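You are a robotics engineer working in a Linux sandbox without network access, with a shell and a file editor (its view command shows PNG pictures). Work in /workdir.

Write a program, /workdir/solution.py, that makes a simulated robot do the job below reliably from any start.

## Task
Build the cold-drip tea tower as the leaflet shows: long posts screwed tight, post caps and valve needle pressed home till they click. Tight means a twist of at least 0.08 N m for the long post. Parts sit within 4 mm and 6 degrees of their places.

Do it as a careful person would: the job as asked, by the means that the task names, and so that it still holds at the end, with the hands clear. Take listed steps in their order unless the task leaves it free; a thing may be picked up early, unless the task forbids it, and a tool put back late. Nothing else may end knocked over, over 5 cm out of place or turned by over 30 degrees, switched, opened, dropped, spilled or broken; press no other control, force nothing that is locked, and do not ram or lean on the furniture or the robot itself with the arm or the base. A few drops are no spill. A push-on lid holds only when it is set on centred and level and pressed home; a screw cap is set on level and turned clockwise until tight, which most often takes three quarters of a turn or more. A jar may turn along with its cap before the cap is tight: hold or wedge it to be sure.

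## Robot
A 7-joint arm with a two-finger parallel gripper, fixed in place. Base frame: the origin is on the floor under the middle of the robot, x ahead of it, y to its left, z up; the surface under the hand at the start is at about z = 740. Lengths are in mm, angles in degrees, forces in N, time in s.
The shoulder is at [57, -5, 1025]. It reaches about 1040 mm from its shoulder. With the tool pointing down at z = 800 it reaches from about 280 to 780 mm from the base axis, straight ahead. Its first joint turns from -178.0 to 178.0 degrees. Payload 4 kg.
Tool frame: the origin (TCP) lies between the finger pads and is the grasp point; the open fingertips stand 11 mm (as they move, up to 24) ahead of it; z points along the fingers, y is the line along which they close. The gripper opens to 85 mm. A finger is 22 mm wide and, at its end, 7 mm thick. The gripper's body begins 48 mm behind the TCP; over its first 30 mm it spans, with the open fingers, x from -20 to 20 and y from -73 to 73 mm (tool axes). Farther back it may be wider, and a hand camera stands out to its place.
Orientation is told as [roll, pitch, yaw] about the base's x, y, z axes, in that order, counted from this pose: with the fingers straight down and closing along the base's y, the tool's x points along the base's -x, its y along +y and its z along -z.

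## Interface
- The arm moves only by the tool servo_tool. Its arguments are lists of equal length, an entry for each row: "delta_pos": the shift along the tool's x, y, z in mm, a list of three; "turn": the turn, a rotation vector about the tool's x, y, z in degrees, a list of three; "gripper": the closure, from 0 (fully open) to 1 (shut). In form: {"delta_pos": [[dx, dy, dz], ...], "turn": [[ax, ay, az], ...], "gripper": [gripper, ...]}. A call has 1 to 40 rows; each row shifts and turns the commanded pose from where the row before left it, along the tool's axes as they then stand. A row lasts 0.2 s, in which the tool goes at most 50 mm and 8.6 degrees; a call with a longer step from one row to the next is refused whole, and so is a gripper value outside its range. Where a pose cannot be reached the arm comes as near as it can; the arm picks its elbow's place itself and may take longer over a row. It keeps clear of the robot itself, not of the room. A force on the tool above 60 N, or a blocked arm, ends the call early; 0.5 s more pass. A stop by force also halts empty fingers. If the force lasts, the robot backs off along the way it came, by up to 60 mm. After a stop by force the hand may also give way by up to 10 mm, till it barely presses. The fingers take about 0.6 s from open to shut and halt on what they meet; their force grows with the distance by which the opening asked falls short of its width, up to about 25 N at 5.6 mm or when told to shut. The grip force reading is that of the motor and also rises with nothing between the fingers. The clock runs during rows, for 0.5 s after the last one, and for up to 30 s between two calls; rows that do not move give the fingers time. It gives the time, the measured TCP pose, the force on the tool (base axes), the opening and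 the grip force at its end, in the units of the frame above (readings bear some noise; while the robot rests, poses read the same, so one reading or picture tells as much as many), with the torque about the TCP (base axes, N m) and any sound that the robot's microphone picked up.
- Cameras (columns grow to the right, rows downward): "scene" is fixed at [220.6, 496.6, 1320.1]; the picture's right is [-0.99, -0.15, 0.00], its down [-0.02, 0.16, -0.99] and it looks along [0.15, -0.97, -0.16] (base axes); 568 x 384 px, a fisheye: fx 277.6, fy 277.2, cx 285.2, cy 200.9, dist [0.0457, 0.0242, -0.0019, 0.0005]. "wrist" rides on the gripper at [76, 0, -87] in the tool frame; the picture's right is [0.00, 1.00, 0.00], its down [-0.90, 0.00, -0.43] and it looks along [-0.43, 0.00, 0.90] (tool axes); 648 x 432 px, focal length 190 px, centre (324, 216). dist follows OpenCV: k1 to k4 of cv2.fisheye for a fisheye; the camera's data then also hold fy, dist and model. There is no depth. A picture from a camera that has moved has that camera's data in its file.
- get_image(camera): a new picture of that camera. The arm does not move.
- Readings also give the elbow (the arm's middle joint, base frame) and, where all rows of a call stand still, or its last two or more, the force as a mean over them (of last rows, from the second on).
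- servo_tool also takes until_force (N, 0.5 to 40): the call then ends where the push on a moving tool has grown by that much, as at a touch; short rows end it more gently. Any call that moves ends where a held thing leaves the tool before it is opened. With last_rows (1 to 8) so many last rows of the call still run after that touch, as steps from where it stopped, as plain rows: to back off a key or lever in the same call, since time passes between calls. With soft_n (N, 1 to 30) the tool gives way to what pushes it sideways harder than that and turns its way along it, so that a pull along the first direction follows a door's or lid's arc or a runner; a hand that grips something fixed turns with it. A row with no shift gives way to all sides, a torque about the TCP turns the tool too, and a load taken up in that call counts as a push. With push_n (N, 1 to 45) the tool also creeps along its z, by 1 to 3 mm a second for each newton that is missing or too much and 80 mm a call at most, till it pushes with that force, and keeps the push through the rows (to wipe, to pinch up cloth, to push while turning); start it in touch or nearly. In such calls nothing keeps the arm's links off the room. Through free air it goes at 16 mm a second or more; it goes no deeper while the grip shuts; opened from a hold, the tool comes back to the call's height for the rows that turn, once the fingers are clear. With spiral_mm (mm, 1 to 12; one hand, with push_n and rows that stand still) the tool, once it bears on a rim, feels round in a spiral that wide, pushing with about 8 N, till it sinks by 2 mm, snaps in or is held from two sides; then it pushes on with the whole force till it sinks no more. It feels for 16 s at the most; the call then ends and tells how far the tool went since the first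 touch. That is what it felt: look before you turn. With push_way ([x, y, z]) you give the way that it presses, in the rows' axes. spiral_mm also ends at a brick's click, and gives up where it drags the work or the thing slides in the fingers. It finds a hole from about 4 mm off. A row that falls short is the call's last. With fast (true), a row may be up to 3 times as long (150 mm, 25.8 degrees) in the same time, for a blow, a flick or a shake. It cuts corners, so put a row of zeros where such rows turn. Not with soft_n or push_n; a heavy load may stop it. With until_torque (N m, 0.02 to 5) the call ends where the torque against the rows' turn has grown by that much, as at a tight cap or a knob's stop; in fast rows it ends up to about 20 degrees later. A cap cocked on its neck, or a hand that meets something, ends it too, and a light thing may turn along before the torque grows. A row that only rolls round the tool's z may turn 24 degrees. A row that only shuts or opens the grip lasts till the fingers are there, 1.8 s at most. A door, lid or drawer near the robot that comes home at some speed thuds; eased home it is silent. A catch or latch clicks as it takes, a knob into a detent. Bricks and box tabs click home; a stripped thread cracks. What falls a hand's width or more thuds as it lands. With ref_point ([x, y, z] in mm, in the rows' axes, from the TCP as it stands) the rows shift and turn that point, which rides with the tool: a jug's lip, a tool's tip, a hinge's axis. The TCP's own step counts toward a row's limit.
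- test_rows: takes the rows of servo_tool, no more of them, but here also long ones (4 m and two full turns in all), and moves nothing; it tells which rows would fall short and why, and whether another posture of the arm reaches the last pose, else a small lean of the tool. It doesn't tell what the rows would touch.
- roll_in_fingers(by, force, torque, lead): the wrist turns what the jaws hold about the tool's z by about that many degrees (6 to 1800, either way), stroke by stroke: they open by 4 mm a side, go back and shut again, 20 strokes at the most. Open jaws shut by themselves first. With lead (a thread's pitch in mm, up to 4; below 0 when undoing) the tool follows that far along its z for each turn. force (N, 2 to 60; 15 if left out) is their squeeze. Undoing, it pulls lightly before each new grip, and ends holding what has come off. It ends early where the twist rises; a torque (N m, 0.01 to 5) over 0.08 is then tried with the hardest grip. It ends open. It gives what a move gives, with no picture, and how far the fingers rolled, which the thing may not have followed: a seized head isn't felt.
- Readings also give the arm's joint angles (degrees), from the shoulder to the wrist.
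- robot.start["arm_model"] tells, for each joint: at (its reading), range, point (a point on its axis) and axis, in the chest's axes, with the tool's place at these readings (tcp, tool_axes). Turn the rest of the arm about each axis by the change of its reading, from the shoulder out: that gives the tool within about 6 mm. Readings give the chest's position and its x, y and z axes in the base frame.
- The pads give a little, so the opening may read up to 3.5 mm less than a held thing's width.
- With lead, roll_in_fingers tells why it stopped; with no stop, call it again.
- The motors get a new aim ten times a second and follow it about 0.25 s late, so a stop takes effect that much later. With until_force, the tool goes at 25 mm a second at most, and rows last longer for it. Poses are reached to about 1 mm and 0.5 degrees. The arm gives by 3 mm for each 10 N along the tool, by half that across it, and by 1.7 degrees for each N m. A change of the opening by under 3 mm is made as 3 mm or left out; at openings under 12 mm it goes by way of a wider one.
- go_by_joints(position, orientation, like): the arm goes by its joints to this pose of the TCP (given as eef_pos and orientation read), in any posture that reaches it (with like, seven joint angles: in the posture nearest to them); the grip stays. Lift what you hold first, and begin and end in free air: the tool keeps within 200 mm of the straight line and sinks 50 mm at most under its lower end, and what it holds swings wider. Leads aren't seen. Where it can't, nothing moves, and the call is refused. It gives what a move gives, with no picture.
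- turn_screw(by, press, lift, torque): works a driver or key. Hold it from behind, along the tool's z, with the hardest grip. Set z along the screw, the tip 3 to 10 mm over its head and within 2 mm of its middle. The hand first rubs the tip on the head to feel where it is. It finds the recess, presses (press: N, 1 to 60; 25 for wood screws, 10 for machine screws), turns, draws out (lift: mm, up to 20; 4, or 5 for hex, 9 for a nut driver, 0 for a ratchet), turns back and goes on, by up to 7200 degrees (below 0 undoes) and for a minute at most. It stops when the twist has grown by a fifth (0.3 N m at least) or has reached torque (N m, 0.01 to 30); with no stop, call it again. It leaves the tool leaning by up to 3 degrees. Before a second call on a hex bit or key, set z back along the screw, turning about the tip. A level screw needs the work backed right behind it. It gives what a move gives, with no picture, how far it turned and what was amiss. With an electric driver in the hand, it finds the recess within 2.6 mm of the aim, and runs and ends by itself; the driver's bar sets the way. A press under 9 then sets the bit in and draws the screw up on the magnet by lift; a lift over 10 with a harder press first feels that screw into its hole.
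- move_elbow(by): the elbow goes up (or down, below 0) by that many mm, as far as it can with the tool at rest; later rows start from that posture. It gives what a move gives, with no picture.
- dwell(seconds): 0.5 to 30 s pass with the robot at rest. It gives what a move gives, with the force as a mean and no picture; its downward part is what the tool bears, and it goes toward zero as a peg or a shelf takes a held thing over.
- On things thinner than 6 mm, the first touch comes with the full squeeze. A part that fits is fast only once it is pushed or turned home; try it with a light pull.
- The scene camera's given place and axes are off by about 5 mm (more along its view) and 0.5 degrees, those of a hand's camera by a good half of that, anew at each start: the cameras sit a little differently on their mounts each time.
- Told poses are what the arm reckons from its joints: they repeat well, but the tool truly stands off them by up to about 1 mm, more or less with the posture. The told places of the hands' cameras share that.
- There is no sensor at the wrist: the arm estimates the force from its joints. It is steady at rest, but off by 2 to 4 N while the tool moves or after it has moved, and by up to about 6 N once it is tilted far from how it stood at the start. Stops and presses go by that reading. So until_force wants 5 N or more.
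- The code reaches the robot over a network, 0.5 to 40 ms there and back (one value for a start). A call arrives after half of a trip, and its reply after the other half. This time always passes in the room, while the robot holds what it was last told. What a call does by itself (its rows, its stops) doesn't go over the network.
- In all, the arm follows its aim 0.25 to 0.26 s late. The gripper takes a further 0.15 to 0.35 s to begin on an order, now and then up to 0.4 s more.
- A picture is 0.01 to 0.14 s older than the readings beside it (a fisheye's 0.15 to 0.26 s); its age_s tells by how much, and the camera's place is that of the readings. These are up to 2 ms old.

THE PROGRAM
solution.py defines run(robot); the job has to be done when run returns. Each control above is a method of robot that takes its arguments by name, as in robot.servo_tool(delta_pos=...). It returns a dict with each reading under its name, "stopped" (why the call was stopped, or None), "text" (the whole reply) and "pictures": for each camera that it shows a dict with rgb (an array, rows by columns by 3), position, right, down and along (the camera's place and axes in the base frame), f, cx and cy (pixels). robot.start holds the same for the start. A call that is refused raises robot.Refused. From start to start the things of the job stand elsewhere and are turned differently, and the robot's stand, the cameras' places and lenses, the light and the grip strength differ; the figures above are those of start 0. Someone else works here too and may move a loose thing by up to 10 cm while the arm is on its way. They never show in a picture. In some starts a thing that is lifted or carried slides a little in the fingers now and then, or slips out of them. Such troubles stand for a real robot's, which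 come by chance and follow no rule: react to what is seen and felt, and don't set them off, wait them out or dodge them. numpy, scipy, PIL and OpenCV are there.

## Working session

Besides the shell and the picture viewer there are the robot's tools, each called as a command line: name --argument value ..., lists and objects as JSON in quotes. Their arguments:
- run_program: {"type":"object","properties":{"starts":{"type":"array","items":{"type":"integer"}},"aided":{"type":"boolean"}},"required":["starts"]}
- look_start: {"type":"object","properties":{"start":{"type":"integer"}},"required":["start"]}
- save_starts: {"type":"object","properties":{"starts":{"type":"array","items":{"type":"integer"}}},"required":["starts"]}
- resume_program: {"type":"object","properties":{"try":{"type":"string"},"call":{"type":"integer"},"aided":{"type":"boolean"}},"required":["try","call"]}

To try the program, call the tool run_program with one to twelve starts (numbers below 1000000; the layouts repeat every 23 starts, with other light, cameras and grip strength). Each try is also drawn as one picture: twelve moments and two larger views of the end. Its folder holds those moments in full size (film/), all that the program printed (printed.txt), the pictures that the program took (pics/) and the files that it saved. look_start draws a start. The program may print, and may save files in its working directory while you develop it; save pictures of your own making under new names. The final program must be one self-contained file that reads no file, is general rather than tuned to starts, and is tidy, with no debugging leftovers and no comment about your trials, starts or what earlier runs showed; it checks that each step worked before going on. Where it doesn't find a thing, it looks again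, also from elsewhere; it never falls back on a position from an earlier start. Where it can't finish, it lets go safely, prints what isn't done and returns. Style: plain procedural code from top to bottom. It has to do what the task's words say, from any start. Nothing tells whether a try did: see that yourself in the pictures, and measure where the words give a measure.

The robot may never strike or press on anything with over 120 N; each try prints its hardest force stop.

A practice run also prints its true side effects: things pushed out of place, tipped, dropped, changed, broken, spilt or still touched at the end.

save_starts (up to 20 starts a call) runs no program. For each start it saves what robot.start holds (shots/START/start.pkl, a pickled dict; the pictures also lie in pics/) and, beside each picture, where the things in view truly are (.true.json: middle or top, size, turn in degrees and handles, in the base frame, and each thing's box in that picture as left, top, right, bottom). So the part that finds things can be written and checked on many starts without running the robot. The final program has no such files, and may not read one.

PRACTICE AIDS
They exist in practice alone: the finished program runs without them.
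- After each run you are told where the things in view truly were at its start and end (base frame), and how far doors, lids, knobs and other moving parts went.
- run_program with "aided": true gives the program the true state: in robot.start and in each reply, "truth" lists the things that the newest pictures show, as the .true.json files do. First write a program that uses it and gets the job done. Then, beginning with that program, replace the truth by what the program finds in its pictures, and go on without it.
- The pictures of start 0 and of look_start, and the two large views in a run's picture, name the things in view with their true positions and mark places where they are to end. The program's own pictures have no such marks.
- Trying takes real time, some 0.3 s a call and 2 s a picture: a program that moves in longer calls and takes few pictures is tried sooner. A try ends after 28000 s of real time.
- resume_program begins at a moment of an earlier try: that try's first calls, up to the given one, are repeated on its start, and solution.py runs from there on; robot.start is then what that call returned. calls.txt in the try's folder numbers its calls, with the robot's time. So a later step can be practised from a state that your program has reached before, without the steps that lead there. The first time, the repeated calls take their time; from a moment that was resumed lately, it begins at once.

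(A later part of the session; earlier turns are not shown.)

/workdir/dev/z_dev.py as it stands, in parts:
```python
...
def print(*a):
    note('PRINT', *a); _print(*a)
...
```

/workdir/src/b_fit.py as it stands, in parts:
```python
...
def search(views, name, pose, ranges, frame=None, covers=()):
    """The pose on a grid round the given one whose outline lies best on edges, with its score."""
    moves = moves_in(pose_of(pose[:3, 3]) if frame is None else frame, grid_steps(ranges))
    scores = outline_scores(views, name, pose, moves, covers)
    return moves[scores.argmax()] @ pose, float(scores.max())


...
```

```bash
cd /workdir; cat src/d_find.py src/d_more.py
```

```text
# ---------------------------------------------------------------- finding things

KIT = {'base': 1, 'ring': 2, 'long post': 3, 'short post': 3, 'needle': 1, 'carafe': 1, 'leaf glass': 1,
       'water glass': 1, 'funnel': 1, 'spreader': 1, 'lid': 1, 'filter': 1, 'ice grid': 1, 'cap': 3}
MATERIAL = {'base': 'wood', 'ring': 'wood', 'lid': 'wood', 'long post': 'brass', 'short post': 'brass',
            'needle': 'copper', 'carafe': 'glass', 'leaf glass': 'glass', 'water glass': 'glass',
            'funnel': 'grey', 'filter': 'grey', 'ice grid': 'grey', 'spreader': 'green', 'cap': 'black'}
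# The tilts at which a part can rest on the table.
RESTS = {'ring': (0,), 'long post': (0, 90), 'short post': (0, 90), 'needle': (90,), 'cap': (0, 90, 125, 180),
         'carafe': (0, 90, 106.6, 180), 'leaf glass': (0, 83.7, 180), 'water glass': (0, 90, 180), 'funnel': (0, 180),
         'spreader': (0, 180), 'lid': (0, 180), 'filter': (0, 104), 'ice grid': (0, 106)}
CELL = 3.0


def hues(image):
    """Red and blue against green, and brightness, all as logarithms."""
    logs = np.log(cv2.GaussianBlur(image, (0, 0), 0.7) + 4)
    return np.stack([logs[..., 0] - logs[..., 1], logs[..., 2] - logs[..., 1], logs.mean(-1)], -1)


def plane(xs, ys, z):
    return np.stack([*np.meshgrid(xs, ys, indexing='ij'), np.full((len(xs), len(ys)), z)], -1)


def table_hue(view):
    points = plane(np.arange(350, 850, 8), np.arange(-450, 450, 8), TABLE).reshape(-1, 3)
    found = sample(hues(view.image), project(view, points[in_sight(view, points)])[None])[0]
    alike = np.linalg.norm((found[::20, None] - found[None]) * [1, 1, 0.1], axis=2) < 0.03
    return np.median(found[alike[alike.sum(1).argmax()]], 0)


def material_in(view, material):
    """For each pixel, how much it looks like the material, from 0 to 1."""
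    if material not in view.masks:
        red, blue, light = np.moveaxis(hues(view.image) - state.table_hue, 2, 0)

        def over(value, width=0.03):
            return np.clip(0.5 + value / width, 0, 1)

        view.masks.update(
            table=over(0.04 - np.hypot(red, 0.8 * blue), 0.015) * over(light + 0.8, 0.2),
            wood=over(red - 0.06) * over(blue + 1.1 * red + 0.06) * over(-0.1 - light, 0.2),
            pale=over(red - 0.05) * over(-blue - 0.1) * over(blue + 0.6) * over(light + 0.7, 0.2) * over(-blue - red),
            brass=over(-blue - 0.55, 0.2) * over(red - 0.03) * over(-0.42 * blue - red + 0.05, 0.1),
            copper=over(red - 0.36, 0.1) * over(red + 0.5 * blue, 0.1),
            glass=over(-red - 0.035, 0.02) * over(red + 0.22) * over(blue + 0.01) * over(0.2 - blue) * over(light + 0.85, 0.2),
            grey=over(blue - 0.06) * over(0.01 - red) * over(light + 1.1, 0.2),
            green=over(-red - 0.22, 0.1) * over(0.05 - blue),
            black=over(-0.6 - light, 0.3) * over(0.1 - red) * over(blue + 0.08))
        around = cv2.medianBlur(np.clip(160 + 80 * light, 0, 255).astype(np.uint8), 61) / 80 - 2
        mirrored = over(around - light - 0.14, 0.1) * over(0.12 - red, 0.06) * over(red + 0.12) * over(light + 1.5, 0.2)
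        view.masks['any wood'] = np.maximum(view.masks['wood'], view.masks['pale'])
        view.masks['steel'] = np.maximum(view.masks['grey'], mirrored).astype(np.float32)
        ruddy = (over(red - 0.18, 0.1) * over(red + 0.9 * blue - 0.01, 0.08) * over(-blue - 0.06, 0.06)).astype(np.float32)
        broad = cv2.dilate(cv2.erode(ruddy, np.ones((17, 17))), np.ones((23, 23)))
        view.masks['slim copper'] = np.maximum(ruddy - broad, 0) * over(light + 1.7, 0.2).astype(np.float32)
    return view.masks[material]


def material_of(name, fallen):
    """On its side, metal mirrors the table: steel then only stands out as darker, and copper has the hue of wood."""
    return {'filter': 'steel', 'ice grid': 'steel', 'needle': 'slim copper'}.get(name, MATERIAL[name]) if fallen else MATERIAL[name]


def open_pixels(view):
    """The pixels that the gripper does not cover."""
    if 'open' not in view.masks:
        height, width = view.image.shape[:2]
        rays = (plane(np.arange(0, height, 4), np.arange(0, width, 4), 0)[..., 1::-1] + 1.5 - view.centre) / view.f
        far = carried(view.camera, 400 * np.dstack([rays, np.ones(rays.shape[:2])]))
        free = ~behind_gripper(view, far.reshape(-1, 3)).reshape(rays.shape[:2])
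        free = cv2.erode(free.astype(np.float32), np.ones((3, 3)), borderValue=1)
        view.masks['open'] = cv2.resize(free, (width, height), interpolation=cv2.INTER_NEAREST)
    return view.masks['open']


def shown(view, points):
    return sample(open_pixels(view), project(view, points)) * (in_camera(view, points)[..., 2] > 20)


def material_at(views, material, points, doubt=0.05):
    """The share of the views that show the material at each point; near views count more."""
    total = weights = np.zeros(points.shape[:-1])
    for view in views:
        weight = shown(view, points) / (1 + (np.linalg.norm(points[..., :2] - view.camera[:2, 3], axis=-1) / 330) ** 4)
        total, weights = total + weight * sample(material_in(view, material), project(view, points)), weights + weight
    return total / (weights + doubt)


def bare_table(views, points):
    """Where the table shows on a grid of points; specks and prints of its colour do not count."""
    bare = cv2.morphologyEx((material_at(views, 'table', points) > 0.25).astype(np.uint8), cv2.MORPH_OPEN, np.ones((3, 3)))
    _, labels, sizes, _ = cv2.connectedComponentsWithStats(bare, connectivity=4)
    return (bare > 0) & (sizes[labels, cv2.CC_STAT_AREA] > 0.15 * bare.sum())


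def table_edges(views):
    """The part of the table that the views show: nearest x, farthest x, rightmost y."""
    xs, ys = np.arange(100, 1250, 6.0), np.arange(-1000, 600, 6.0)
    bare = cv2.morphologyEx(bare_table(views, plane(xs, ys, TABLE)).astype(np.uint8), cv2.MORPH_OPEN, np.ones((5, 5)))
    rows, columns = xs[bare.sum(1) > 15], ys[bare.sum(0) > 15]
    if not len(rows) or not len(columns):
        raise Trouble('the table is not in sight')
    return rows[0], rows[-1], columns[0]


def disc(radius):
    offsets = span(radius + CELL, CELL)
    return np.clip((radius - np.hypot(*np.meshgrid(offsets, offsets))) / CELL + 0.5, 0, 1).astype(np.float32)


def mean_over(image, kernel):
    return cv2.filter2D(image.astype(np.float32), -1, kernel / kernel.sum(), borderType=cv2.BORDER_CONSTANT)


def peaks(scores, xs, ys, apart, count, least):
    found, scores = [], scores.copy()
    while len(found) < count and scores.max() > least:
        row, column = np.unravel_index(scores.argmax(), scores.shape)
        found.append((xs[row], ys[column]))
        scores[np.hypot(xs[:, None] - xs[row], ys - ys[column]) < apart] = 0
    return found


def height_of(name):
    return max(piece.z1 for piece in SHAPES[name])


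def radius_of(name):
    return max(piece.r0 for piece in SHAPES[name])


def middle_of(name, pose):
    return carried(pose, [0, 0, height_of(name) / 2])


def sections(name):
    """A few heights at which a standing part shows well, with its radius there."""
    heights = {'base': [15], 'ring': [9], 'filter': [2], 'ice grid': [2], 'cap': [9], 'long post': [50, 90, 125],
               'short post': [35, 60], 'needle': [45, 75, 105]}.get(name, [22, 45, 65] if name in GLASSES else [12])
    return [(z, next(piece.r0 for piece in SHAPES[name] if piece.z0 <= z <= piece.z1)) for z in heights]


def resting(name, x, y, tilt, heading):
    """A part on the table with its middle over x, y and its top tilted toward the heading."""
    pose = standing(0, 0, 0, heading) @ pose_of(rotation=turn_by([0, tilt, 0]))
    lowest = carried(pose, shape_points(name, 2.0))[:, 2].min()
    return shifted(pose, [*(np.array([x, y]) - middle_of(name, pose)[:2]), TABLE - lowest])


def nearest_views(views, point, count):
    useful = [view for view in views if in_sight(view, point[None], border=12)[0]]
    return sorted(useful, key=lambda view: np.linalg.norm(view.camera[:3, 3] - point))[:count]


def body_points(name):
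    """Points that show the part's material from any side."""
    points = []
    for z, radius in sections(name):
        angle = np.linspace(0, 2 * np.pi, 12, endpoint=False)
        points.append(np.c_[0.68 * radius * np.cos(angle), 0.68 * radius * np.sin(angle), z + 0 * angle])
    return np.concatenate(points)


def silhouette(view, name, pose):
    mask = np.zeros(view.image.shape[:2], np.uint8)
    angle = np.linspace(0, 2 * np.pi, 24, endpoint=False)
    circle = np.c_[np.cos(angle), np.sin(angle)]
    for piece in SHAPES[name]:
        rims = carried(pose, np.r_[np.c_[piece.at + piece.r0 * circle, piece.z0 + 0 * angle],
                                   np.c_[piece.at + piece.r1 * circle, piece.z1 + 0 * angle]])
        if in_camera(view, rims)[:, 2].min() > 10:
            cv2.fillConvexPoly(mask, cv2.convexHull(np.round(16 * project(view, rims)).astype(np.int32)), 1, shift=4)
    return mask


def colour_match(views, name, pose, covers=()):
    """How much of the part's silhouette shows its material, how much of a band round it does, and how much of that is wood."""
    sums = np.zeros((3, 2))
    for view in views:
        free = open_pixels(view) > 0
        for cover in covers:
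            if behind_shape(carried(pose, body_points(name)), view.camera[:3, 3], SHAPES[cover[0]], cover[1], 0).any():
                free &= silhouette(view, *cover) == 0
        body = silhouette(view, name, pose)
        core, near, far = (cv2.erode(body, np.ones((3, 3))), *(cv2.dilate(body, np.ones((k, k))) for k in (3, 9)))
        own = material_of(name, lean_of(pose) > 20)
        for row, (material, region) in enumerate(((own, core > 0), (own, far > near), ('any wood', far > near))):
            values = material_in(view, material)[region & free]
            sums[row] += values.sum(), len(values)
    return sums[:, 0] / (sums[:, 1] + 10)


def likeness(views, name, pose, share, covers=()):
    """How like the part the pictures look at the pose, from 0 to 1; share tells of its outline.

    Glass and bare steel show weaker outlines, and glass loses its hue in front of wood.
    """
    inside, outside, wood = colour_match(views, name, pose, covers)
    faint = material_of(name, lean_of(pose) > 20) in ('glass', 'steel')
    due = max(0.3, 0.9 - wood) if name in GLASSES else 0.6
    return min(1.0, share * (1.5 if faint else 1)) * min(1.0, inside / due) * (1 - 0.8 * outside)


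def turned_to_marks(views, name, pose, covers=()):
    """Turns the base or a ring about its axis till its three studs or holes lie on those in the pictures."""
    tries = [pose @ standing(0, 0, 0, yaw) for yaw in range(-60, 60, 12)]
    return max((search(views, name + ' marks', pose, {5: span(6, 0.5)}, pose, covers) for pose in tries), key=lambda pair: pair[1])[0]


def settle(views, name, pose, reach, covers=()):
    """Fits a part that rests about at the pose. Gives the pose and how like the part it looks, from 0 to 1."""
    frame = pose_of(middle_of(name, pose))
    pose, _ = search(views, name, pose, {0: span(reach, 1.5), 1: span(reach, 1.5)}, frame, covers)
    on_side = 10 < lean_of(pose) < 170
    pose, share = fit(views, name, pose, np.array([3, 3, 0, 0, 0, 3 if on_side else 0]), frame, covers, (2, 1.5, 1))
    if name in ('base', 'ring'):
        pose = turned_to_marks(views, name, pose, covers)
        pose, share = fit(views, name, pose, np.array([2, 2, 0, 0, 0, 2]), covers=covers, windows=(1.5, 1))
    return pose, likeness(views, name, pose, share, covers)


def candidates(views, name, xs, ys, free, layers):
    """Poses in which the part may stand or lie, with how like the part each looks."""
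    def layer(z):
        if (MATERIAL[name], z) not in layers:
            layers[MATERIAL[name], z] = material_at(views, MATERIAL[name], plane(xs, ys, z))
        return layers[MATERIAL[name], z]

    foot = RACK_FLOOR if name in RACKED else TABLE
    scores = np.mean([1.6 * mean_over(layer(foot + z), disc(radius)) - mean_over(layer(foot + z), disc(1.25 * radius + 6))
                      for z, radius in sections(name)], 0)
    scores *= (scores >= cv2.dilate(scores, np.ones((3, 3)))) & free
    pale = material_at(views, 'pale', plane(xs, ys, RACK_TOP)) if name in RACKED + SPOUTED else None
    count = {'brass': 10, 'grey': 6, 'glass': 6, 'black': 8}.get(MATERIAL[name], KIT[name] + 2)
    on_rack = mean_over(pale, disc(24)) > 0.25 if name in RACKED else 1
    poses = [standing(x, y, foot) for x, y in peaks(scores * on_rack, xs, ys, max(1.2 * radius_of(name), 15), count, 0.2)]
    if name in SPOUTED:
        poses += [standing(x, y, HOLDER_FLOOR) for x, y in peaks(scores * (mean_over(pale, disc(60)) > 0.12), xs, ys, 30, 4, 0.05)]
    found = [settle(nearest_views(views, middle_of(name, pose), 4), name, pose, 9) for pose in poses]
    if name in SPOUTED:
        for x, y in peaks(mean_over(layer(TABLE + 28), disc(30)) * free, xs, ys, 28, 7, 0.55):
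            near = nearest_views(views, np.array([x, y, TABLE + 28]), 4)
            tries = [search(near, name, resting(name, x, y, RESTS[name][1], yaw), {0: span(15, 3), 1: span(15, 3)}) for yaw in range(0, 360, 12)]
            tries.sort(key=lambda pair: -pair[1] * colour_match(near, name, pair[0])[0] ** 2)
            for pose, _ in tries[:3]:
                pose, _ = search(near, name, pose, {0: span(3, 1.5), 1: span(3, 1.5), 5: span(8, 2)}, pose_of(middle_of(name, pose)))
                found.append(settle(near, name, pose, 0))
    return [SimpleNamespace(name=name, pose=pose, likeness=alike, built=False) for pose, alike in found]


def overlap(one, other):
    return min(distance_to(a, carried(b.pose, np.r_[body_points(b.name), [[0, 0, height_of(b.name) / 2]]])).min()
               for a, b in ((one, other), (other, one))) < 1


def find_parts(views, wanted, area, known=(), least=0.47, hints=None):
    """The best-looking set of parts in the area (x from, x to, y from, y to); wanted gives the count for each name.

    With a list of hints, which are poses worth a try, the parts may also have fallen.
    """
    xs, ys = np.arange(*area[:2], CELL), np.arange(*area[2:], CELL)
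    points = plane(xs, ys, TABLE + 30)
    backs = [thing for thing in state.fixtures if thing.name in ('wall', 'leaflet')]
    gap = np.min([np.minimum(distance_to(thing, points), distance_to(thing, points + [0, 0, 130]) + 30) for thing in backs], 0)
    layers, chosen = {}, []
    options = [option for name in wanted for option in candidates(views, name, xs, ys, gap > min(radius_of(name), 28), layers)]
    if hints is not None:
        options += [option for name in wanted for option in fallen_options(views, name, area, hints)]
    state.options = options  # dev
    for option in sorted(options, key=lambda option: -option.likeness):
        hinted = any(abs(option.pose - hint)[:3, 3].max() < 7 and option.pose[:3, 2] @ hint[:3, 2] > 0.98 for hint in hints or ())
        if (option.likeness > least and sum(part.name == option.name for part in chosen) < wanted[option.name]
                and not any(overlap(option, part) for part in [*chosen, *known] if not (hinted and part.built))
                and all(distance_to(thing, carried(option.pose, body_points(option.name))).min() > -12 for thing in backs)):
            chosen.append(option)
    return chosen


def find_leaflets(views, near, far, right):
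    """The leaflets' stands, as slabs that lean back from where the bare table ends."""
    xs, ys = np.arange(near + 300, far, CELL), np.arange(right, 900, CELL)
    points = plane(xs, ys, TABLE + 4)
    taken = ~bare_table(views, points)
    for thing in state.things:
        taken &= distance_to(thing, points) > 12
    taken = cv2.morphologyEx(taken.astype(np.uint8), cv2.MORPH_OPEN, np.ones((33, 33)), borderValue=0)
    slabs = []
    for first in range(0, len(ys), 15):
        rows = np.flatnonzero(taken[:, first:first + 15].any(1))
        if len(rows):
            pose = pose_of([xs[rows[0]], ys[first] + 21, TABLE], turn_by([0, 30, 0])) @ pose_of([60, 0, 155])
            slabs.append(box('leaflet', pose, [60, 23, 160]))
    return slabs


def find_other_things(views, area):
    """Whatever else covers the table, as boxes: the pale wooden rack and holder are low, the rest may be higher."""
    xs, ys = np.arange(*area[:2], CELL), np.arange(*area[2:], CELL)
    points = plane(xs, ys, TABLE + 10)
    pale = material_at(views, 'pale', points) > 0.4
    taken = ~bare_table(views, points) & (np.max([shown(view, points) for view in views], 0) > 0.5)
    for thing in state.things + state.fixtures[1:]:
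        if thing.name not in RACKED:
            taken &= np.min([distance_to(thing, points + [0, 0, z]) for z in (0, 45, 200)], 0) > np.where(pale, 0, 14)
    count, labels = cv2.connectedComponents(cv2.morphologyEx(taken.astype(np.uint8), cv2.MORPH_OPEN, disc(13).round().astype(np.uint8)))
    boxes = []
    for label in range(1, count):
        middle, size, yaw = cv2.minAreaRect(points[labels == label][:, :2].astype(np.float32))
        if max(size) > 80:
            height = 30 if pale[labels == label].mean() > 0.5 else 80
            boxes.append(box('other', standing(*middle, TABLE + height / 2, yaw), [size[0] / 2, size[1] / 2, height / 2]))
    return boxes


# ---------------------------------------------------------------- finding a part that has fallen

def flipped(name, pose):
    return pose @ pose_of(height_of(name) * UP, turn_by([180, 0, 0]))


def ends_match(views, name, pose):
    """How well the two ends of a rod's silhouette lie on edges; each may shift a little in each picture."""
    shifts, total = grid_steps({0: span(3, 0.25), 1: span(3, 0.25)})[:, None, :2], 0.0
    for view, end in itertools.product(views, carried(pose, np.outer([0, height_of(name)], UP))):
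        if in_sight(view, end[None], border=20)[0]:
            hull = cv2.convexHull(project(view, carried(pose, shape_points(name, 0.5))).astype(np.float32))[:, 0]
            hull = np.r_[hull, hull[:1]]
            lengths = np.r_[0, np.cumsum(np.linalg.norm(np.diff(hull, axis=0), axis=1))]
            pixels = np.transpose([np.interp(np.arange(0, lengths[-1], 0.5), lengths, column) for column in hull.T])
            normals = unit(np.gradient(pixels, axis=0))[:, ::-1] * [1, -1]
            near = np.linalg.norm(pixels - project(view, end), axis=1) < 9 * view.f / in_camera(view, end)[2]
            total += np.sqrt(edge_strength(view, pixels[near] + shifts, normals[None, near], cv2.INTER_CUBIC)).mean(1).max()
    return total


def solid_points(name, grown, count):
    """Points spread over the part's surface after it is grown or shrunk, relative to its middle."""
    solid = [segment(piece.z0, piece.z1, piece.r0, piece.r1, piece.bore * (name == 'ring')) for piece in SHAPES[name]]
    reach = np.array([radius_of(name), radius_of(name), height_of(name) / 2]) + 8
    points = np.random.default_rng(0).uniform(-reach, reach, (60000, 3))
    distance = distance_to_shape(solid, points + [0, 0, height_of(name) / 2])
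    return points[np.argsort(abs(distance - grown))[:count]]


def without_parts(view, parts):
    """The view with the parts' pixels shut out."""
    free = open_pixels(view).copy()
    for part in parts:
        free[cv2.dilate(silhouette(view, part.name, part.pose), np.ones((4, 4))) > 0] = 0
    material_in(view, 'table')
    return SimpleNamespace(**{**vars(view), 'masks': {**view.masks, 'open': free}})


def stray_material(views, name, area):
    """How much each cell of the space over the area shows the part's material where no known part accounts for it.

    Gives the place of the first cell and the cells' values.
    """
    tops = [bounds_of(part)[1][2] + 40 for part in state.things if part.built and area[3] - area[2] < 600]
    heights = np.arange(TABLE - 6, max([TABLE + max(height_of(name) + 30, 90)] + tops), CELL)
    alike = [thing for thing in state.things if MATERIAL[thing.name] == MATERIAL[name].replace('copper', 'wood')
             or MATERIAL[name] == 'grey' and thing.name not in RACKED]
    unexplained = [without_parts(view, alike) for view in views]
    xs, ys = np.arange(*area[:2], CELL), np.arange(*area[2:], CELL)
    values = np.stack([material_at(unexplained, material_of(name, True), plane(xs, ys, z), 0.5) * (z > TABLE) for z in heights], -1)
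    return np.array([xs[0], ys[0], heights[0]]), np.pad(values[1:-1, 1:-1, 1:-1], 1)


def climb(scores_of, pose, middle, reach, turn):
    """Improves a pose by ever smaller random moves about the part's middle. Gives it with its score."""
    random = np.random.default_rng(0)
    for shrink in 0.72 ** np.arange(7):
        steps = np.r_[np.zeros((1, 6)), random.normal(size=(120, 6)) * shrink * [reach, reach, reach, turn, turn, 0]]
        moves = moves_in(pose @ pose_of(middle), steps)
        scores = scores_of(pose, moves)
        pose = moves[scores.argmax()] @ pose
    return pose, float(scores.max())


def rough_poses(views, name, area, count):
    """The poses, at any tilt, in which the part best fills the stray material."""
    corner, values = stray_material(views, name, area)
    middle = height_of(name) / 2 * UP
    inner, outer = solid_points(name, -2.0, 70) + middle, solid_points(name, 5.0, 70) + middle
    probes, weights = np.r_[inner, outer], np.r_[np.ones(70), np.full(70, -0.8)] / 70

    def filling(pose, moves):
        poses = moves @ pose
        cells = np.round((probes @ poses[:, :3, :3].transpose(0, 2, 1) + poses[:, None, :3, 3] - corner) / CELL).astype(int)
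        return values[tuple(np.moveaxis(np.clip(cells, 0, np.array(values.shape) - 1), -1, 0))] @ weights

    spots = corner + CELL * np.argwhere(values > 0.5)
    for thing in state.fixtures[1:]:
        spots = spots[distance_to(thing, spots) > (0 if thing.name == 'leaflet' else -40)]
    if not len(spots):
        return []
    random = np.random.default_rng(0)
    poses = np.tile(np.eye(4), (40000, 1, 1))
    poses[:, :3, :3] = Rotation.from_quat(random.normal(size=(len(poses), 4))).as_matrix()
    poses[:, :3, 3] = random.choice(spots, len(poses)) - (poses[:, :3, :3] @ random.choice(inner, len(poses))[..., None])[..., 0]
    turn = np.degrees(5 / max(radius_of(name), height_of(name) / 2))
    found = [climb(filling, pose, middle, 4, turn) for pose in distinct(name, poses[np.argsort(-filling(np.eye(4), poses))[:1500]], 30)]
    found.sort(key=lambda pair: -pair[1])
    state.rough = found  # dev
    best = distinct(name, [pose for pose, score in found if score > max(0.1, 0.5 * found[0][1])], count)
    turned = [flipped(name, pose) for pose in best]
    if name == 'ring':
        return [pose for pose in best + turned if lean_of(pose) < 90]
    slides = pose_of() + np.outer(span(30, 2), np.eye(16)[11]).reshape(-1, 4, 4)
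    return best + [(pose @ slides)[filling(np.eye(4), pose @ slides).argmax()] if radius_of(name) < 10 else pose for pose in turned]


def distinct(name, poses, count):
    """The first poses that differ clearly from each other."""
    kept = []
    for pose in poses:
        if len(kept) < count and not any(abs(pose[:3, 2] @ other[:3, 2]) > 0.96 and np.linalg.norm(middle_of(name, pose) - middle_of(name, other)) < 12
                                         for other in kept):
            kept.append(pose)
    return kept


def heading_of(pose):
    return np.degrees(np.arctan2(pose[1, 2], pose[0, 2]))


def footing(name, pose):
    """How likely it is, from 0 to 1, that a part stays at a pose that is no rest on the table."""
    points = carried(pose, shape_points(name, 4.0))
    over_table = points[:, 2].min() - TABLE
    props = [thing for thing in obstacles_but(state.fixtures[0]) if over_table < 8 or thing.name not in ('wall', 'leaflet')]
    gap = min(max(distance_to(thing, points).min(), -np.inf if thing.name in KIT else 0) for thing in props)
    unpropped = np.interp(over_table, [40, 90], [0.72, 0.2])
    return np.interp(gap, [-10, -4, 3, 10], [0.5, 0.93, 0.93, unpropped]) * np.interp(over_table, [-10, -2], [0.3, 1])


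def fit_freely(views, name, pose):
    """Fits a part at any tilt; if it then rests on the table, it is set there exactly. Gives its pose and likeness."""
    frame, covers = pose @ pose_of(height_of(name) / 2 * UP), covers_near(middle_of(name, pose), 200)
    if name == 'ring':
        pose = turned_to_marks(views, name, fit(views, name, pose, [5, 5, 5, 10, 10, 0], frame, covers, (4, 4, 3, 2))[0], covers)
    pose, share = fit(views, name, pose, [3, 3, 3, 5, 5, 2 * (name == 'ring')], frame, covers, (3, 2, 1.5, 1, 1))
    options = [(pose, likeness(views, name, pose, share, covers) * footing(name, pose))]
    x, y, z = middle_of(name, pose)
    for tilt in RESTS[name]:
        flat = resting(name, x, y, tilt, heading_of(pose))
        if abs(tilt - lean_of(pose)) < 15 and abs(middle_of(name, flat)[2] - z) < 8:
            options.append(settle(views, name, flat, 1.5, covers))
    pose, alike = max(options, key=lambda pair: pair[1])
    if name not in GLASSES:  # what showed this colour from the beginning is something else
        alike *= np.interp(colour_match(nearest_views(state.first_views, middle_of(name, pose), 4), name, pose)[0], [0.35, 0.65], [1, 0.4])
    if name in RACKED:  # the outline of a rod says little of where it ends
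        ends = carried(pose, np.outer([6, height_of(name) - 10], UP))
        alike *= 0.5 + min(0.5, material_at(views, material_of(name, lean_of(pose) > 20), ends[None]).min())
    return pose, alike


def fallen_options(views, name, area, hints):
    """Poses in which a fallen part may rest, on the table or on other things, with how like the part each looks."""
    middle, size = height_of(name) / 2 * UP, max(radius_of(name), height_of(name) / 2)
    starts = [(pose, 1.0) for pose in hints]
    for pose in rough_poses(views, name, area, 6):
        near, covers = nearest_views(views, middle_of(name, pose), 4), covers_near(middle_of(name, pose), 200)
        starts.append(climb(lambda at, moves: outline_scores(near, name, at, moves, covers), pose, middle, 2, np.degrees(3 / size)))
        for tilt in RESTS[name]:
            if abs(tilt - lean_of(pose)) < 35 or size < 15 or size == radius_of(name):
                flat = resting(name, *middle_of(name, pose)[:2], tilt, heading_of(pose))
                ranges = {0: span(7.5, 2.5), 1: span(7.5, 2.5), 2: [0, 8, 15, 24, 30],
                          5: np.degrees(span(5 * (0 < tilt < 180), 2.5) / size)}
                starts.append(search(near, name, flat, ranges, pose_of(middle_of(name, flat)), covers))
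    fits = [fit_freely(nearest_views(views, middle_of(name, pose), 4), name, pose) for pose, _ in sorted(starts, key=lambda pair: -pair[1])[:20]]
    return [SimpleNamespace(name=name, pose=pose, likeness=alike, built=False) for pose, alike in fits]
```

```bash
cd /workdir; ls runs | tail -8; d=$(ls -d runs/039*66*); python - <<'E'
import re,glob
for d in sorted(glob.glob('/workdir/runs/03[3-9]*')):
    try: L=open(d+'/moves.txt').read().splitlines()
    except: continue
    neg=[];low=[]
    for l in L:
        m=re.search(r"J \[([^\]]*)\]",l)
        j=[float(x) for x in m.group(1).split(',')]
        if j[5]<0: neg.append(int(l.split()[0]))
        elif j[5]<20: low.append(int(l.split()[0]))
    if neg or low: print(d.split('/')[-1],'neg',neg[:12],len(neg),'low',low[:14],len(low))
E
```

```text
038_start48
038_start50
039_start65
039_start66
039_start67
039_start68
039_start71
039_start74
033_start71 neg [] 0 low [387, 388] 2
034_start73 neg [] 0 low [202, 204, 205, 206] 4
035_start79 neg [657, 659, 660, 661, 662] 5 low [653, 654, 656, 663, 676, 677, 678, 679, 680, 681, 682, 683, 684] 13
035_start84 neg [] 0 low [546, 548, 549, 550] 4
039_start66 neg [257, 258, 259, 260, 261, 262, 263, 264, 265, 266, 267, 268] 207 low [249, 250, 252, 253, 255, 256, 283, 285, 286, 287, 288, 289, 290, 291] 32
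039_start71 neg [403, 405, 406, 407] 4 low [238, 240, 241, 242, 539, 541, 542] 7
```

```bash
cd /workdir; awk '$1>=244 && $1<=262' runs/039_start66/moves.txt | cut -c1-260; echo; awk '$1>=398 && $1<=410' runs/039_start71/moves.txt | cut -c1-260; echo;  awk '$1>=650 && $1<=665' runs/035_start79/moves.txt | cut -c1-260; grep -n "^\[2[45][0-9]\]" runs/039_start66/log.txt | cut -c1-250
```

```text
244 servo_tool 7 662.1 [650.2, 12.8, 771.1] [4.8, -0.7, 32.6] J [12.3, 57.4, 27.8, 71.2, -31.6, 61.3, -126.3] E [409.0, 69.9, 1249.0] F [0.4, -0.8, 3.5] 8.0 None []
245 servo_tool 5 663.8 [650.5, 12.6, 770.9] [4.9, -0.7, 32.6] J [12.2, 57.4, 27.8, 71.0, -31.6, 61.4, -126.3] E [409.1, 69.0, 1249.0] F [-0.6, -1.1, 3.0] 8.0 stopped in row 5: the force on the tool changed by as much as was asked; the commanded pose now lies o
246 servo_tool 1 665.0 [650.5, 12.5, 770.7] [4.9, -0.6, 32.6] J [12.2, 57.5, 27.8, 71.1, -31.6, 61.4, -126.3] E [410.0, 68.9, 1249.0] F [0.0, -0.9, 2.2] 16.4 None []
247 servo_tool 4 666.3 [650.4, 12.2, 781.0] [4.8, -0.7, 32.5] J [12.3, 56.6, 28.0, 70.9, -31.3, 62.4, -126.6] E [406.0, 69.0, 1254.0] F [2.2, -0.5, 0.9] 16.4 None []
248 servo_tool 6 668.0 [650.4, 12.5, 878.4] [4.8, -0.7, 32.5] J [12.9, 49.7, 30.4, 65.8, -28.0, 73.7, -129.9] E [376.1, 66.1, 1294.1] F [1.1, 1.5, -0.4] 16.4 None []
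249 servo_tool 6 672.4 [646.7, 12.6, 877.9] [-0.2, -37.8, 30.9] J [-18.8, 35.4, -10.8, 107.3, -65.8, 19.9, -77.9] E [287.7, -83.0, 1369.2] F [-0.4, 0.0, 1.9] 16.4 None []
250 servo_tool 1 673.6 [646.7, 12.6, 877.9] [-0.2, -37.8, 30.9] J [-18.8, 35.4, -10.8, 107.3, -65.8, 19.9, -77.8] E [288.0, -83.0, 1367.9] F [-0.3, -0.1, 2.0] 25.6 None []
252 servo_tool 2 674.6 [647.8, 10.2, 870.3] [-0.2, -38.3, 31.8] J [-20.9, 36.9, -12.8, 107.2, -67.5, 19.5, -74.0] E [292.9, -95.0, 1362.0] F [0.9, 0.3, 1.6] 25.6 None []
253 servo_tool 21 679.4 [647.3, 10.0, 772.9] [0.4, -37.6, 31.6] J [-25.8, 50.4, -20.4, 108.2, -104.5, 12.1, -30.0] E [348.1, -146.1, 1295.0] F [1.0, 0.8, 3.2] 25.6 None []
255 servo_tool 1 680.7 [648.1, 9.2, 773.3] [0.4, -37.7, 31.7] J [-26.0, 50.5, -20.6, 108.0, -104.0, 11.9, -30.4] E [348.1, -147.0, 1294.0] F [0.6, -0.1, 1.4] 8.0 None []
256 servo_tool 4 682.1 [647.1, 8.9, 785.3] [0.4, -37.7, 31.7] J [-28.2, 49.6, -23.9, 108.1, -98.4, 9.5, -35.5] E [338.0, -155.9, 1299.0] F [0.0, 0.0, 0.6] 8.0 None []
257 servo_tool 6 684.0 [646.3, 9.8, 878.3] [0.5, -37.7, 31.6] J [-49.9, 54.5, -64.4, 105.3, -113.2, -23.2, -13.8] E [271.9, -265.1, 1274.0] F [0.8, -0.5, 1.2] 8.0 None []
258 servo_tool 8 686.2 [646.2, 34.7, 908.2] [-8.5, -36.7, 56.0] J [-51.7, 61.3, -77.6, 99.9, -118.0, -36.9, 12.5] E [279.0, -294.0, 1232.1] F [2.0, -1.1, 1.7] 8.0 None []
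259 move_elbow 0 688.0 [646.2, 34.9, 909.1] [-9.0, -36.6, 56.6] J [-47.3, 50.1, -61.5, 100.0, -144.5, -25.4, 32.9] E [270.0, -239.9, 1299.0] F [-0.2, 0.5, -1.7] 8.0 None []
260 servo_tool 8 690.1 [643.3, 70.9, 908.1] [-20.2, -32.9, 89.9] J [-47.4, 60.4, -73.0, 94.1, -137.8, -38.0, 57.0] E [298.0, -274.2, 1238.0] F [0.2, -0.5, 0.6] 8.0 None []
261 move_elbow 0 692.1 [643.2, 71.0, 908.0] [-20.2, -32.9, 89.9] J [-41.8, 49.8, -55.2, 94.3, -168.6, -31.1, 81.5] E [292.0, -218.2, 1300.0] F [1.8, 0.2, 1.1] 8.0 None []
262 servo_tool 8 694.2 [637.4, 106.5, 908.6] [-31.2, -26.4, 121.8] J [-43.8, 63.0, -72.6, 88.9, -147.3, -43.2, 92.8] E [322.0, -264.9, 1221.1] F [2.2, -1.5, 0.5] 8.0 None []

398 servo_tool 7 911.8 [328.3, 367.2, 877.9] [4.9, -0.2, 84.2] J [64.5, 32.6, 20.6, 97.3, -18.1, 56.0, -131.8] E [163.9, 204.0, 1378.1] F [0.8, 1.0, -1.7] 24.5 None []
399 servo_tool 27 920.0 [324.8, 357.9, 918.5] [-0.4, 23.8, -96.0] J [11.6, 22.5, -39.9, 117.3, -0.6, 25.9, 37.7] E [215.2, 24.9, 1415.1] F [2.1, 1.5, -2.8] 24.8 None []
400 servo_tool 1 921.2 [324.8, 357.9, 918.5] [-0.4, 23.8, -96.0] J [11.6, 22.5, -39.9, 117.3, -0.6, 25.9, 37.7] E [215.2, 24.9, 1415.1] F [2.3, 1.5, -3.0] 33.7 None []
402 servo_tool 2 922.3 [323.0, 357.8, 910.5] [-0.2, 24.3, -95.9] J [12.0, 23.1, -39.6, 118.8, -0.3, 23.4, 37.6] E [218.9, 27.0, 1413.9] F [1.6, 0.3, -2.1] 33.7 None []
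403 servo_tool 30 928.8 [323.0, 357.4, 767.3] [0.3, 24.0, -95.7] J [25.6, 41.5, -23.7, 126.4, 6.7, -3.6, 36.2] E [312.2, 114.3, 1342.1] F [2.1, 0.9, -1.9] 33.7 None []
405 servo_tool 2 929.8 [323.2, 357.3, 768.9] [0.3, 24.0, -95.7] J [25.5, 41.3, -23.8, 126.4, 6.6, -3.5, 36.2] E [311.1, 113.0, 1343.0] F [1.2, 0.7, -2.1] 33.7 None []
406 servo_tool 1 931.0 [323.5, 358.0, 769.0] [0.2, 23.7, -95.4] J [25.5, 41.3, -23.9, 125.9, 6.8, -2.5, 36.3] E [311.1, 113.0, 1343.0] F [1.8, 0.1, -1.3] 15.7 None []
407 servo_tool 4 932.3 [323.8, 357.9, 781.3] [0.2, 23.7, -95.4] J [24.6, 39.5, -25.1, 125.5, 6.6, -0.3, 36.0] E [303.9, 105.1, 1351.1] F [2.0, -0.3, -2.4] 15.7 None []
408 servo_tool 8 934.5 [323.4, 357.4, 919.4] [0.1, 23.7, -95.4] J [11.4, 22.2, -40.6, 117.6, 0.5, 25.8, 36.8] E [214.2, 24.0, 1415.9] F [2.2, -0.7, -4.9] 15.7 None []
410 servo_tool 8 936.9 [375.9, 295.8, 949.0] [-13.8, 25.6, -129.6] J [-8.7, 18.7, -44.5, 118.8, -16.9, 28.8, 35.1] E [187.8, -27.0, 1425.1] F [2.9, 0.8, -4.2] 15.7 None []

650 servo_tool 1 1316.3 [515.2, 222.8, 765.5] [0.1, -0.4, 56.0] J [38.1, 47.2, 20.1, 94.6, -22.6, 42.0, -131.1] E [307.0, 187.0, 1309.0] F [0.0, -1.4, 0.5] 15.6 None []
651 servo_tool 4 1317.6 [515.2, 222.7, 775.3] [0.1, -0.5, 56.0] J [38.4, 46.1, 20.5, 94.4, -22.2, 43.1, -131.4] E [301.9, 185.1, 1314.9] F [-0.3, -0.9, -0.1] 15.6 None []
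652 servo_tool 7 1319.5 [514.9, 222.1, 878.5] [0.1, -0.5, 56.0] J [41.0, 37.0, 24.7, 89.6, -17.9, 57.0, -134.9] E [257.0, 163.0, 1359.0] F [-1.3, -0.4, -0.1] 15.6 None []
653 servo_tool 6 1323.4 [483.4, 176.0, 877.3] [0.2, -33.7, 56.4] J [-15.8, 27.7, -28.0, 125.1, -60.2, 14.4, -73.6] E [243.8, -57.9, 1399.0] F [0.8, 0.3, 1.2] 15.6 None []
654 servo_tool 1 1324.3 [483.9, 175.9, 877.4] [-0.1, -34.0, 56.5] J [-16.7, 28.0, -29.1, 125.3, -61.1, 13.7, -72.4] E [245.1, -62.2, 1397.8] F [0.2, -0.1, 1.1] 25.6 None []
656 servo_tool 2 1325.3 [483.1, 175.6, 869.9] [-0.1, -34.0, 56.0] J [-18.5, 29.7, -32.1, 126.0, -63.7, 10.8, -69.7] E [253.0, -71.0, 1391.9] F [1.5, -0.2, 1.3] 25.6 None []
657 servo_tool 22 1330.2 [481.4, 176.9, 768.5] [-0.1, -34.1, 56.0] J [-32.0, 60.9, -56.5, 128.7, -51.0, -23.0, -67.7] E [365.0, -200.0, 1234.0] F [0.9, 0.7, 0.1] 25.6 None []
659 servo_tool 2 1331.2 [483.2, 177.2, 768.4] [-0.1, -34.0, 56.0] J [-31.8, 60.8, -56.3, 128.3, -51.3, -22.7, -67.6] E [366.0, -199.1, 1235.1] F [0.9, 0.4, -0.4] 25.6 None []
660 move_elbow 0 1333.7 [483.4, 177.5, 768.1] [-0.2, -34.0, 56.0] J [-22.7, 51.5, -40.3, 128.5, -11.7, -13.5, -111.7] E [359.0, -132.2, 1290.0] F [0.9, 0.0, -1.0] 25.6 None []
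661 servo_tool 1 1334.8 [483.3, 177.5, 767.6] [0.2, -33.8, 55.4] J [-22.4, 51.4, -40.2, 128.4, -12.2, -13.3, -111.9] E [359.0, -131.0, 1290.1] F [0.6, 0.1, -1.3] 7.6 None []
662 servo_tool 4 1336.1 [483.2, 178.1, 779.6] [0.2, -33.8, 55.4] J [-22.6, 49.2, -40.6, 128.4, -13.0, -11.3, -112.2] E [349.0, -128.0, 1303.0] F [0.1, -1.0, -1.6] 7.6 None []
663 servo_tool 6 1337.8 [482.9, 177.6, 878.1] [0.2, -33.7, 55.4] J [-26.7, 32.2, -44.5, 125.0, -18.7, 7.1, -114.8] E [254.1, -104.9, 1383.2] F [0.8, -1.9, -1.0] 7.6 None []
665 servo_tool 8 1340.2 [482.6, 176.9, 1071.0] [0.2, -33.7, 55.4] J [-39.0, 9.1, -51.2, 105.5, -22.7, 46.4, -122.2] E [103.0, -45.0, 1441.0] F [0.8, -1.5, -0.5] 7.6 None []
122:[243]     at 6.0 [-0.21  0.22 -0.83  0.15 -0.15  0.26]
123:[245]     short -0.53 [-0.01 -0.08] [-0.6, -1.1, 3.0] [0.1, -0.1, -0.04]
124:[248] ASIDE filter [676.71  30.51 761.2  -47.57 -28.78] [546. 332. 740.   0.   0.] 0.0
125:[248]   way [676.71  30.51 761.2  -47.57 -28.78] merit -14.44 open 26 tilt 66.0 terms [   1.21  586.96  772.63 -150.04   18.98  -32.92]
126:[251]   hover [ 0.79 -2.06 -0.  ] 0.53
127:[254]   close [-0.11 -0.69 -0.  ] 0.43 off [-0.09 -0.19  0.76  0.41 -0.34 -0.07]
128:[255]   width 8.0
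129:[255]   in hand [ 0.48  0.    0.38  0.   -0.3   0.  ]
130:[259]   elbow 67.9 [ 17.01 193.72  77.09] [-47.3, 50.1, -61.5, 100.0, -144.5, -25.4, 32.9]
```

```bash
cd /workdir; cat dev/ends.py; python dev/ends.py 035 036 037 038 039 2>&1 | cut -c1-330
```

```text
# final true offsets from the base's axis
import sys,glob,pickle,numpy as np
np.set_printoptions(precision=1,suppress=True,linewidth=200)
cols=['glass carafe','carafe funnel','shelf ring','short leaf glass','stemmed leaf filter','drip spreader','shelf ring2','tall water glass','copper valve needle','ice grid','wooden lid']
print(' '*12,[c.split()[-1][:6] for c in cols])
for pre in sys.argv[1:]:
  for f in sorted(glob.glob(f'/workdir/runs/{pre}*/truth.pkl')):
    T=pickle.load(open(f,'rb'));last={}
    for c,t in T:
        b=[x for x in t if x['name']=='tower base']
        if b: base=np.array(b[0]['centre'][:2])
        for x in t:
            d=np.array(x['centre'][:2])-base
            if np.linalg.norm(d)<8: last[x['name']+('2' if x['name']=='shelf ring' and x['centre'][2]>950 else '')]=(d,x['tilt'])
    if 'drip spreader' in last: print(f.split('/')[-2],' '.join('%5.1f/%-2d'%(np.linalg.norm(last[c][0]),last[c][1]) if c in last else '    -   ' for c in cols))
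             ['carafe', 'funnel', 'ring', 'glass', 'filter', 'spread', 'ring2', 'glass', 'needle', 'grid', 'lid']
035_start79   1.0/0    1.0/0    0.0/0    1.4/0    1.0/0    1.0/0    1.0/0    1.4/0      -        -        -   
035_start82   1.4/0    2.0/0    1.0/0    2.2/0    2.8/0    2.2/0    7.2/13   1.0/0      -        -        -   
035_start84   1.4/0    2.0/0    1.0/0    2.0/0    2.0/0    3.0/0    0.0/0    2.2/0      -      2.2/0    2.2/0 
039_start66   1.0/0    1.0/0    1.4/0    1.4/0    2.8/0    2.2/0    1.0/0      -        -        -        -   
039_start67   1.0/0    1.4/0    0.0/0    0.0/0    0.0/0    0.0/0    1.0/0    1.0/0      -      1.0/0    1.4/0 
039_start68   0.0/0    1.0/0    0.0/0    0.0/0    1.4/0    1.0/0    0.0/0      -        -        -        -   
039_start71   0.0/0    1.4/0    1.4/0    2.2/0    3.6/0    4.5/0    1.0/0    2.0/0      -      3.0/0    2.2/0 
039_start74   1.4/0    1.0/0    0.0/0    0.0/0    0.0/0    0.0/0    1.0/0    1.0/0      -      1.0/0    1.4/0 
```

```bash
cd /workdir; ls runs/039_start71; cat runs/039_start71/*.txt | grep -v "^\[" | grep -v "^[0-9]* servo_tool\|^[0-9]* move_elbow" | head -5 | cut -c1-300; grep -n "STEP\|tower \|short\|seated\|bearer" runs/039_start71/log.txt | sed -n 1,110p | cut -c1-200 | awk '/STEP 5/,/STEP 10/'
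```

```text
calls.txt
ck_00.pkl
ck_01.pkl
ck_02.pkl
ck_03.pkl
ck_04.pkl
ck_05.pkl
ck_06.pkl
ck_07.pkl
ck_08.pkl
ck_09.pkl
ck_10.pkl
ck_11.pkl
ck_12.pkl
ck_13.pkl
ck_14.pkl
ck_15.pkl
ck_16.pkl
ck_17.pkl
ck_18.pkl
ck_19.pkl
drops.pkl
film
film.png
log.txt
moves.txt
pics
printed.txt
solution.py
truth.pkl
1 0.9 s servo_tool
2 1.8 s move_elbow
3 9.3 s go_by_joints
4 11.5 s servo_tool
5 11.5 s get_image
78:[153] STEP 5 ring
79:[155]   tower [ 0.18  0.24  0.51 -0.06  0.03 -0.  ] 0.8
80:[155]   tower [ 0.01 -0.04  0.51  0.08  0.02  0.01] 0.84
88:[173]     short 0.46 [0.28 0.18] [-0.5, -0.1, -0.4] [0.05, 0.07, 0.06]
89:[177]   tower [-0.21 -0.28  0.74 -0.06  0.03 -0.02] 0.8
90:[177]   tower [0.01 0.02 0.63 0.04 0.03 0.  ] 0.66
91:[177]   seated [ 0.44 -0.55] 0.89 off seat [ 0.92 -0.1 ]
92:[177] STEP 6 leaf glass
93:[179]   tower [ 1.13 -0.08  0.02  0.08  0.1   0.11] 0.85
101:[197]     short -0.13 [-0.1  -0.15] [0.9, 0.4, 1.2] [0.01, 0.2, 0.06]
102:[201]   tower [-0.53 -0.33  0.27 -0.01  0.13 -0.14] 0.73
103:[201]   seated [ 0.66 -0.61] 0.77 off seat [ 1.09 -0.43]
104:[201] STEP 7 filter
122:[254]     short 0.77 [0.37 0.21] [3.1, 0.3, -1.7] [0.22, 0.46, 0.11]
129:[271]   tower [ 0.37  0.03  0.27  0.06  0.08 -0.  ] 0.77
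130:[271]   bearer [-0.4   0.14] 0.73
132:[277]     short 0.46 [ 1.19 -0.06] [0.5, 0.1, -0.1] [-0.03, -0.04, 0.03]
133:[281]   tower [ 0.    0.08  0.16  0.14  0.15 -0.27] 0.79
134:[281]   bearer [ 0.16 -0.03] 0.8
135:[281]   seated [-0.3  -0.65] 0.73 off seat [ 0.73 -0.76]
136:[281] STEP 8 spreader
137:[283]   tower [ 0.02 -0.1   0.18  0.17  0.13 -0.2 ] 0.76
138:[283]   bearer [0.   0.01] 0.81
146:[300]     short -0.32 [0.75 0.15] [0.2, -0.5, 0.3] [0.06, 0.07, 0.06]
147:[304]   tower [0.08 0.2  0.22 0.09 0.14 0.21] 0.78
148:[304]   bearer [-0.01 -0.05] 0.88
149:[304]   seated [ 0.7  -0.61] 0.94 off seat [ 1.38 -0.62]
150:[304] STEP 9 short post
158:[317]   tower [-0.08 -0.15  0.5   0.21  0.11  0.31] 0.83
160:[323]     short 0.46 [-0.77  0.67] [-1.2, 0.2, 0.5] [0.36, 0.23, 0.15]
161:[327]   tower [ 0.18 -0.09  0.37  0.22  0.02  0.02] 0.83
162:[327]   seated [ 0.54 -0.48] 0.86 off seat [-0.41  0.25]
163:[327] STEP 10 short post
```

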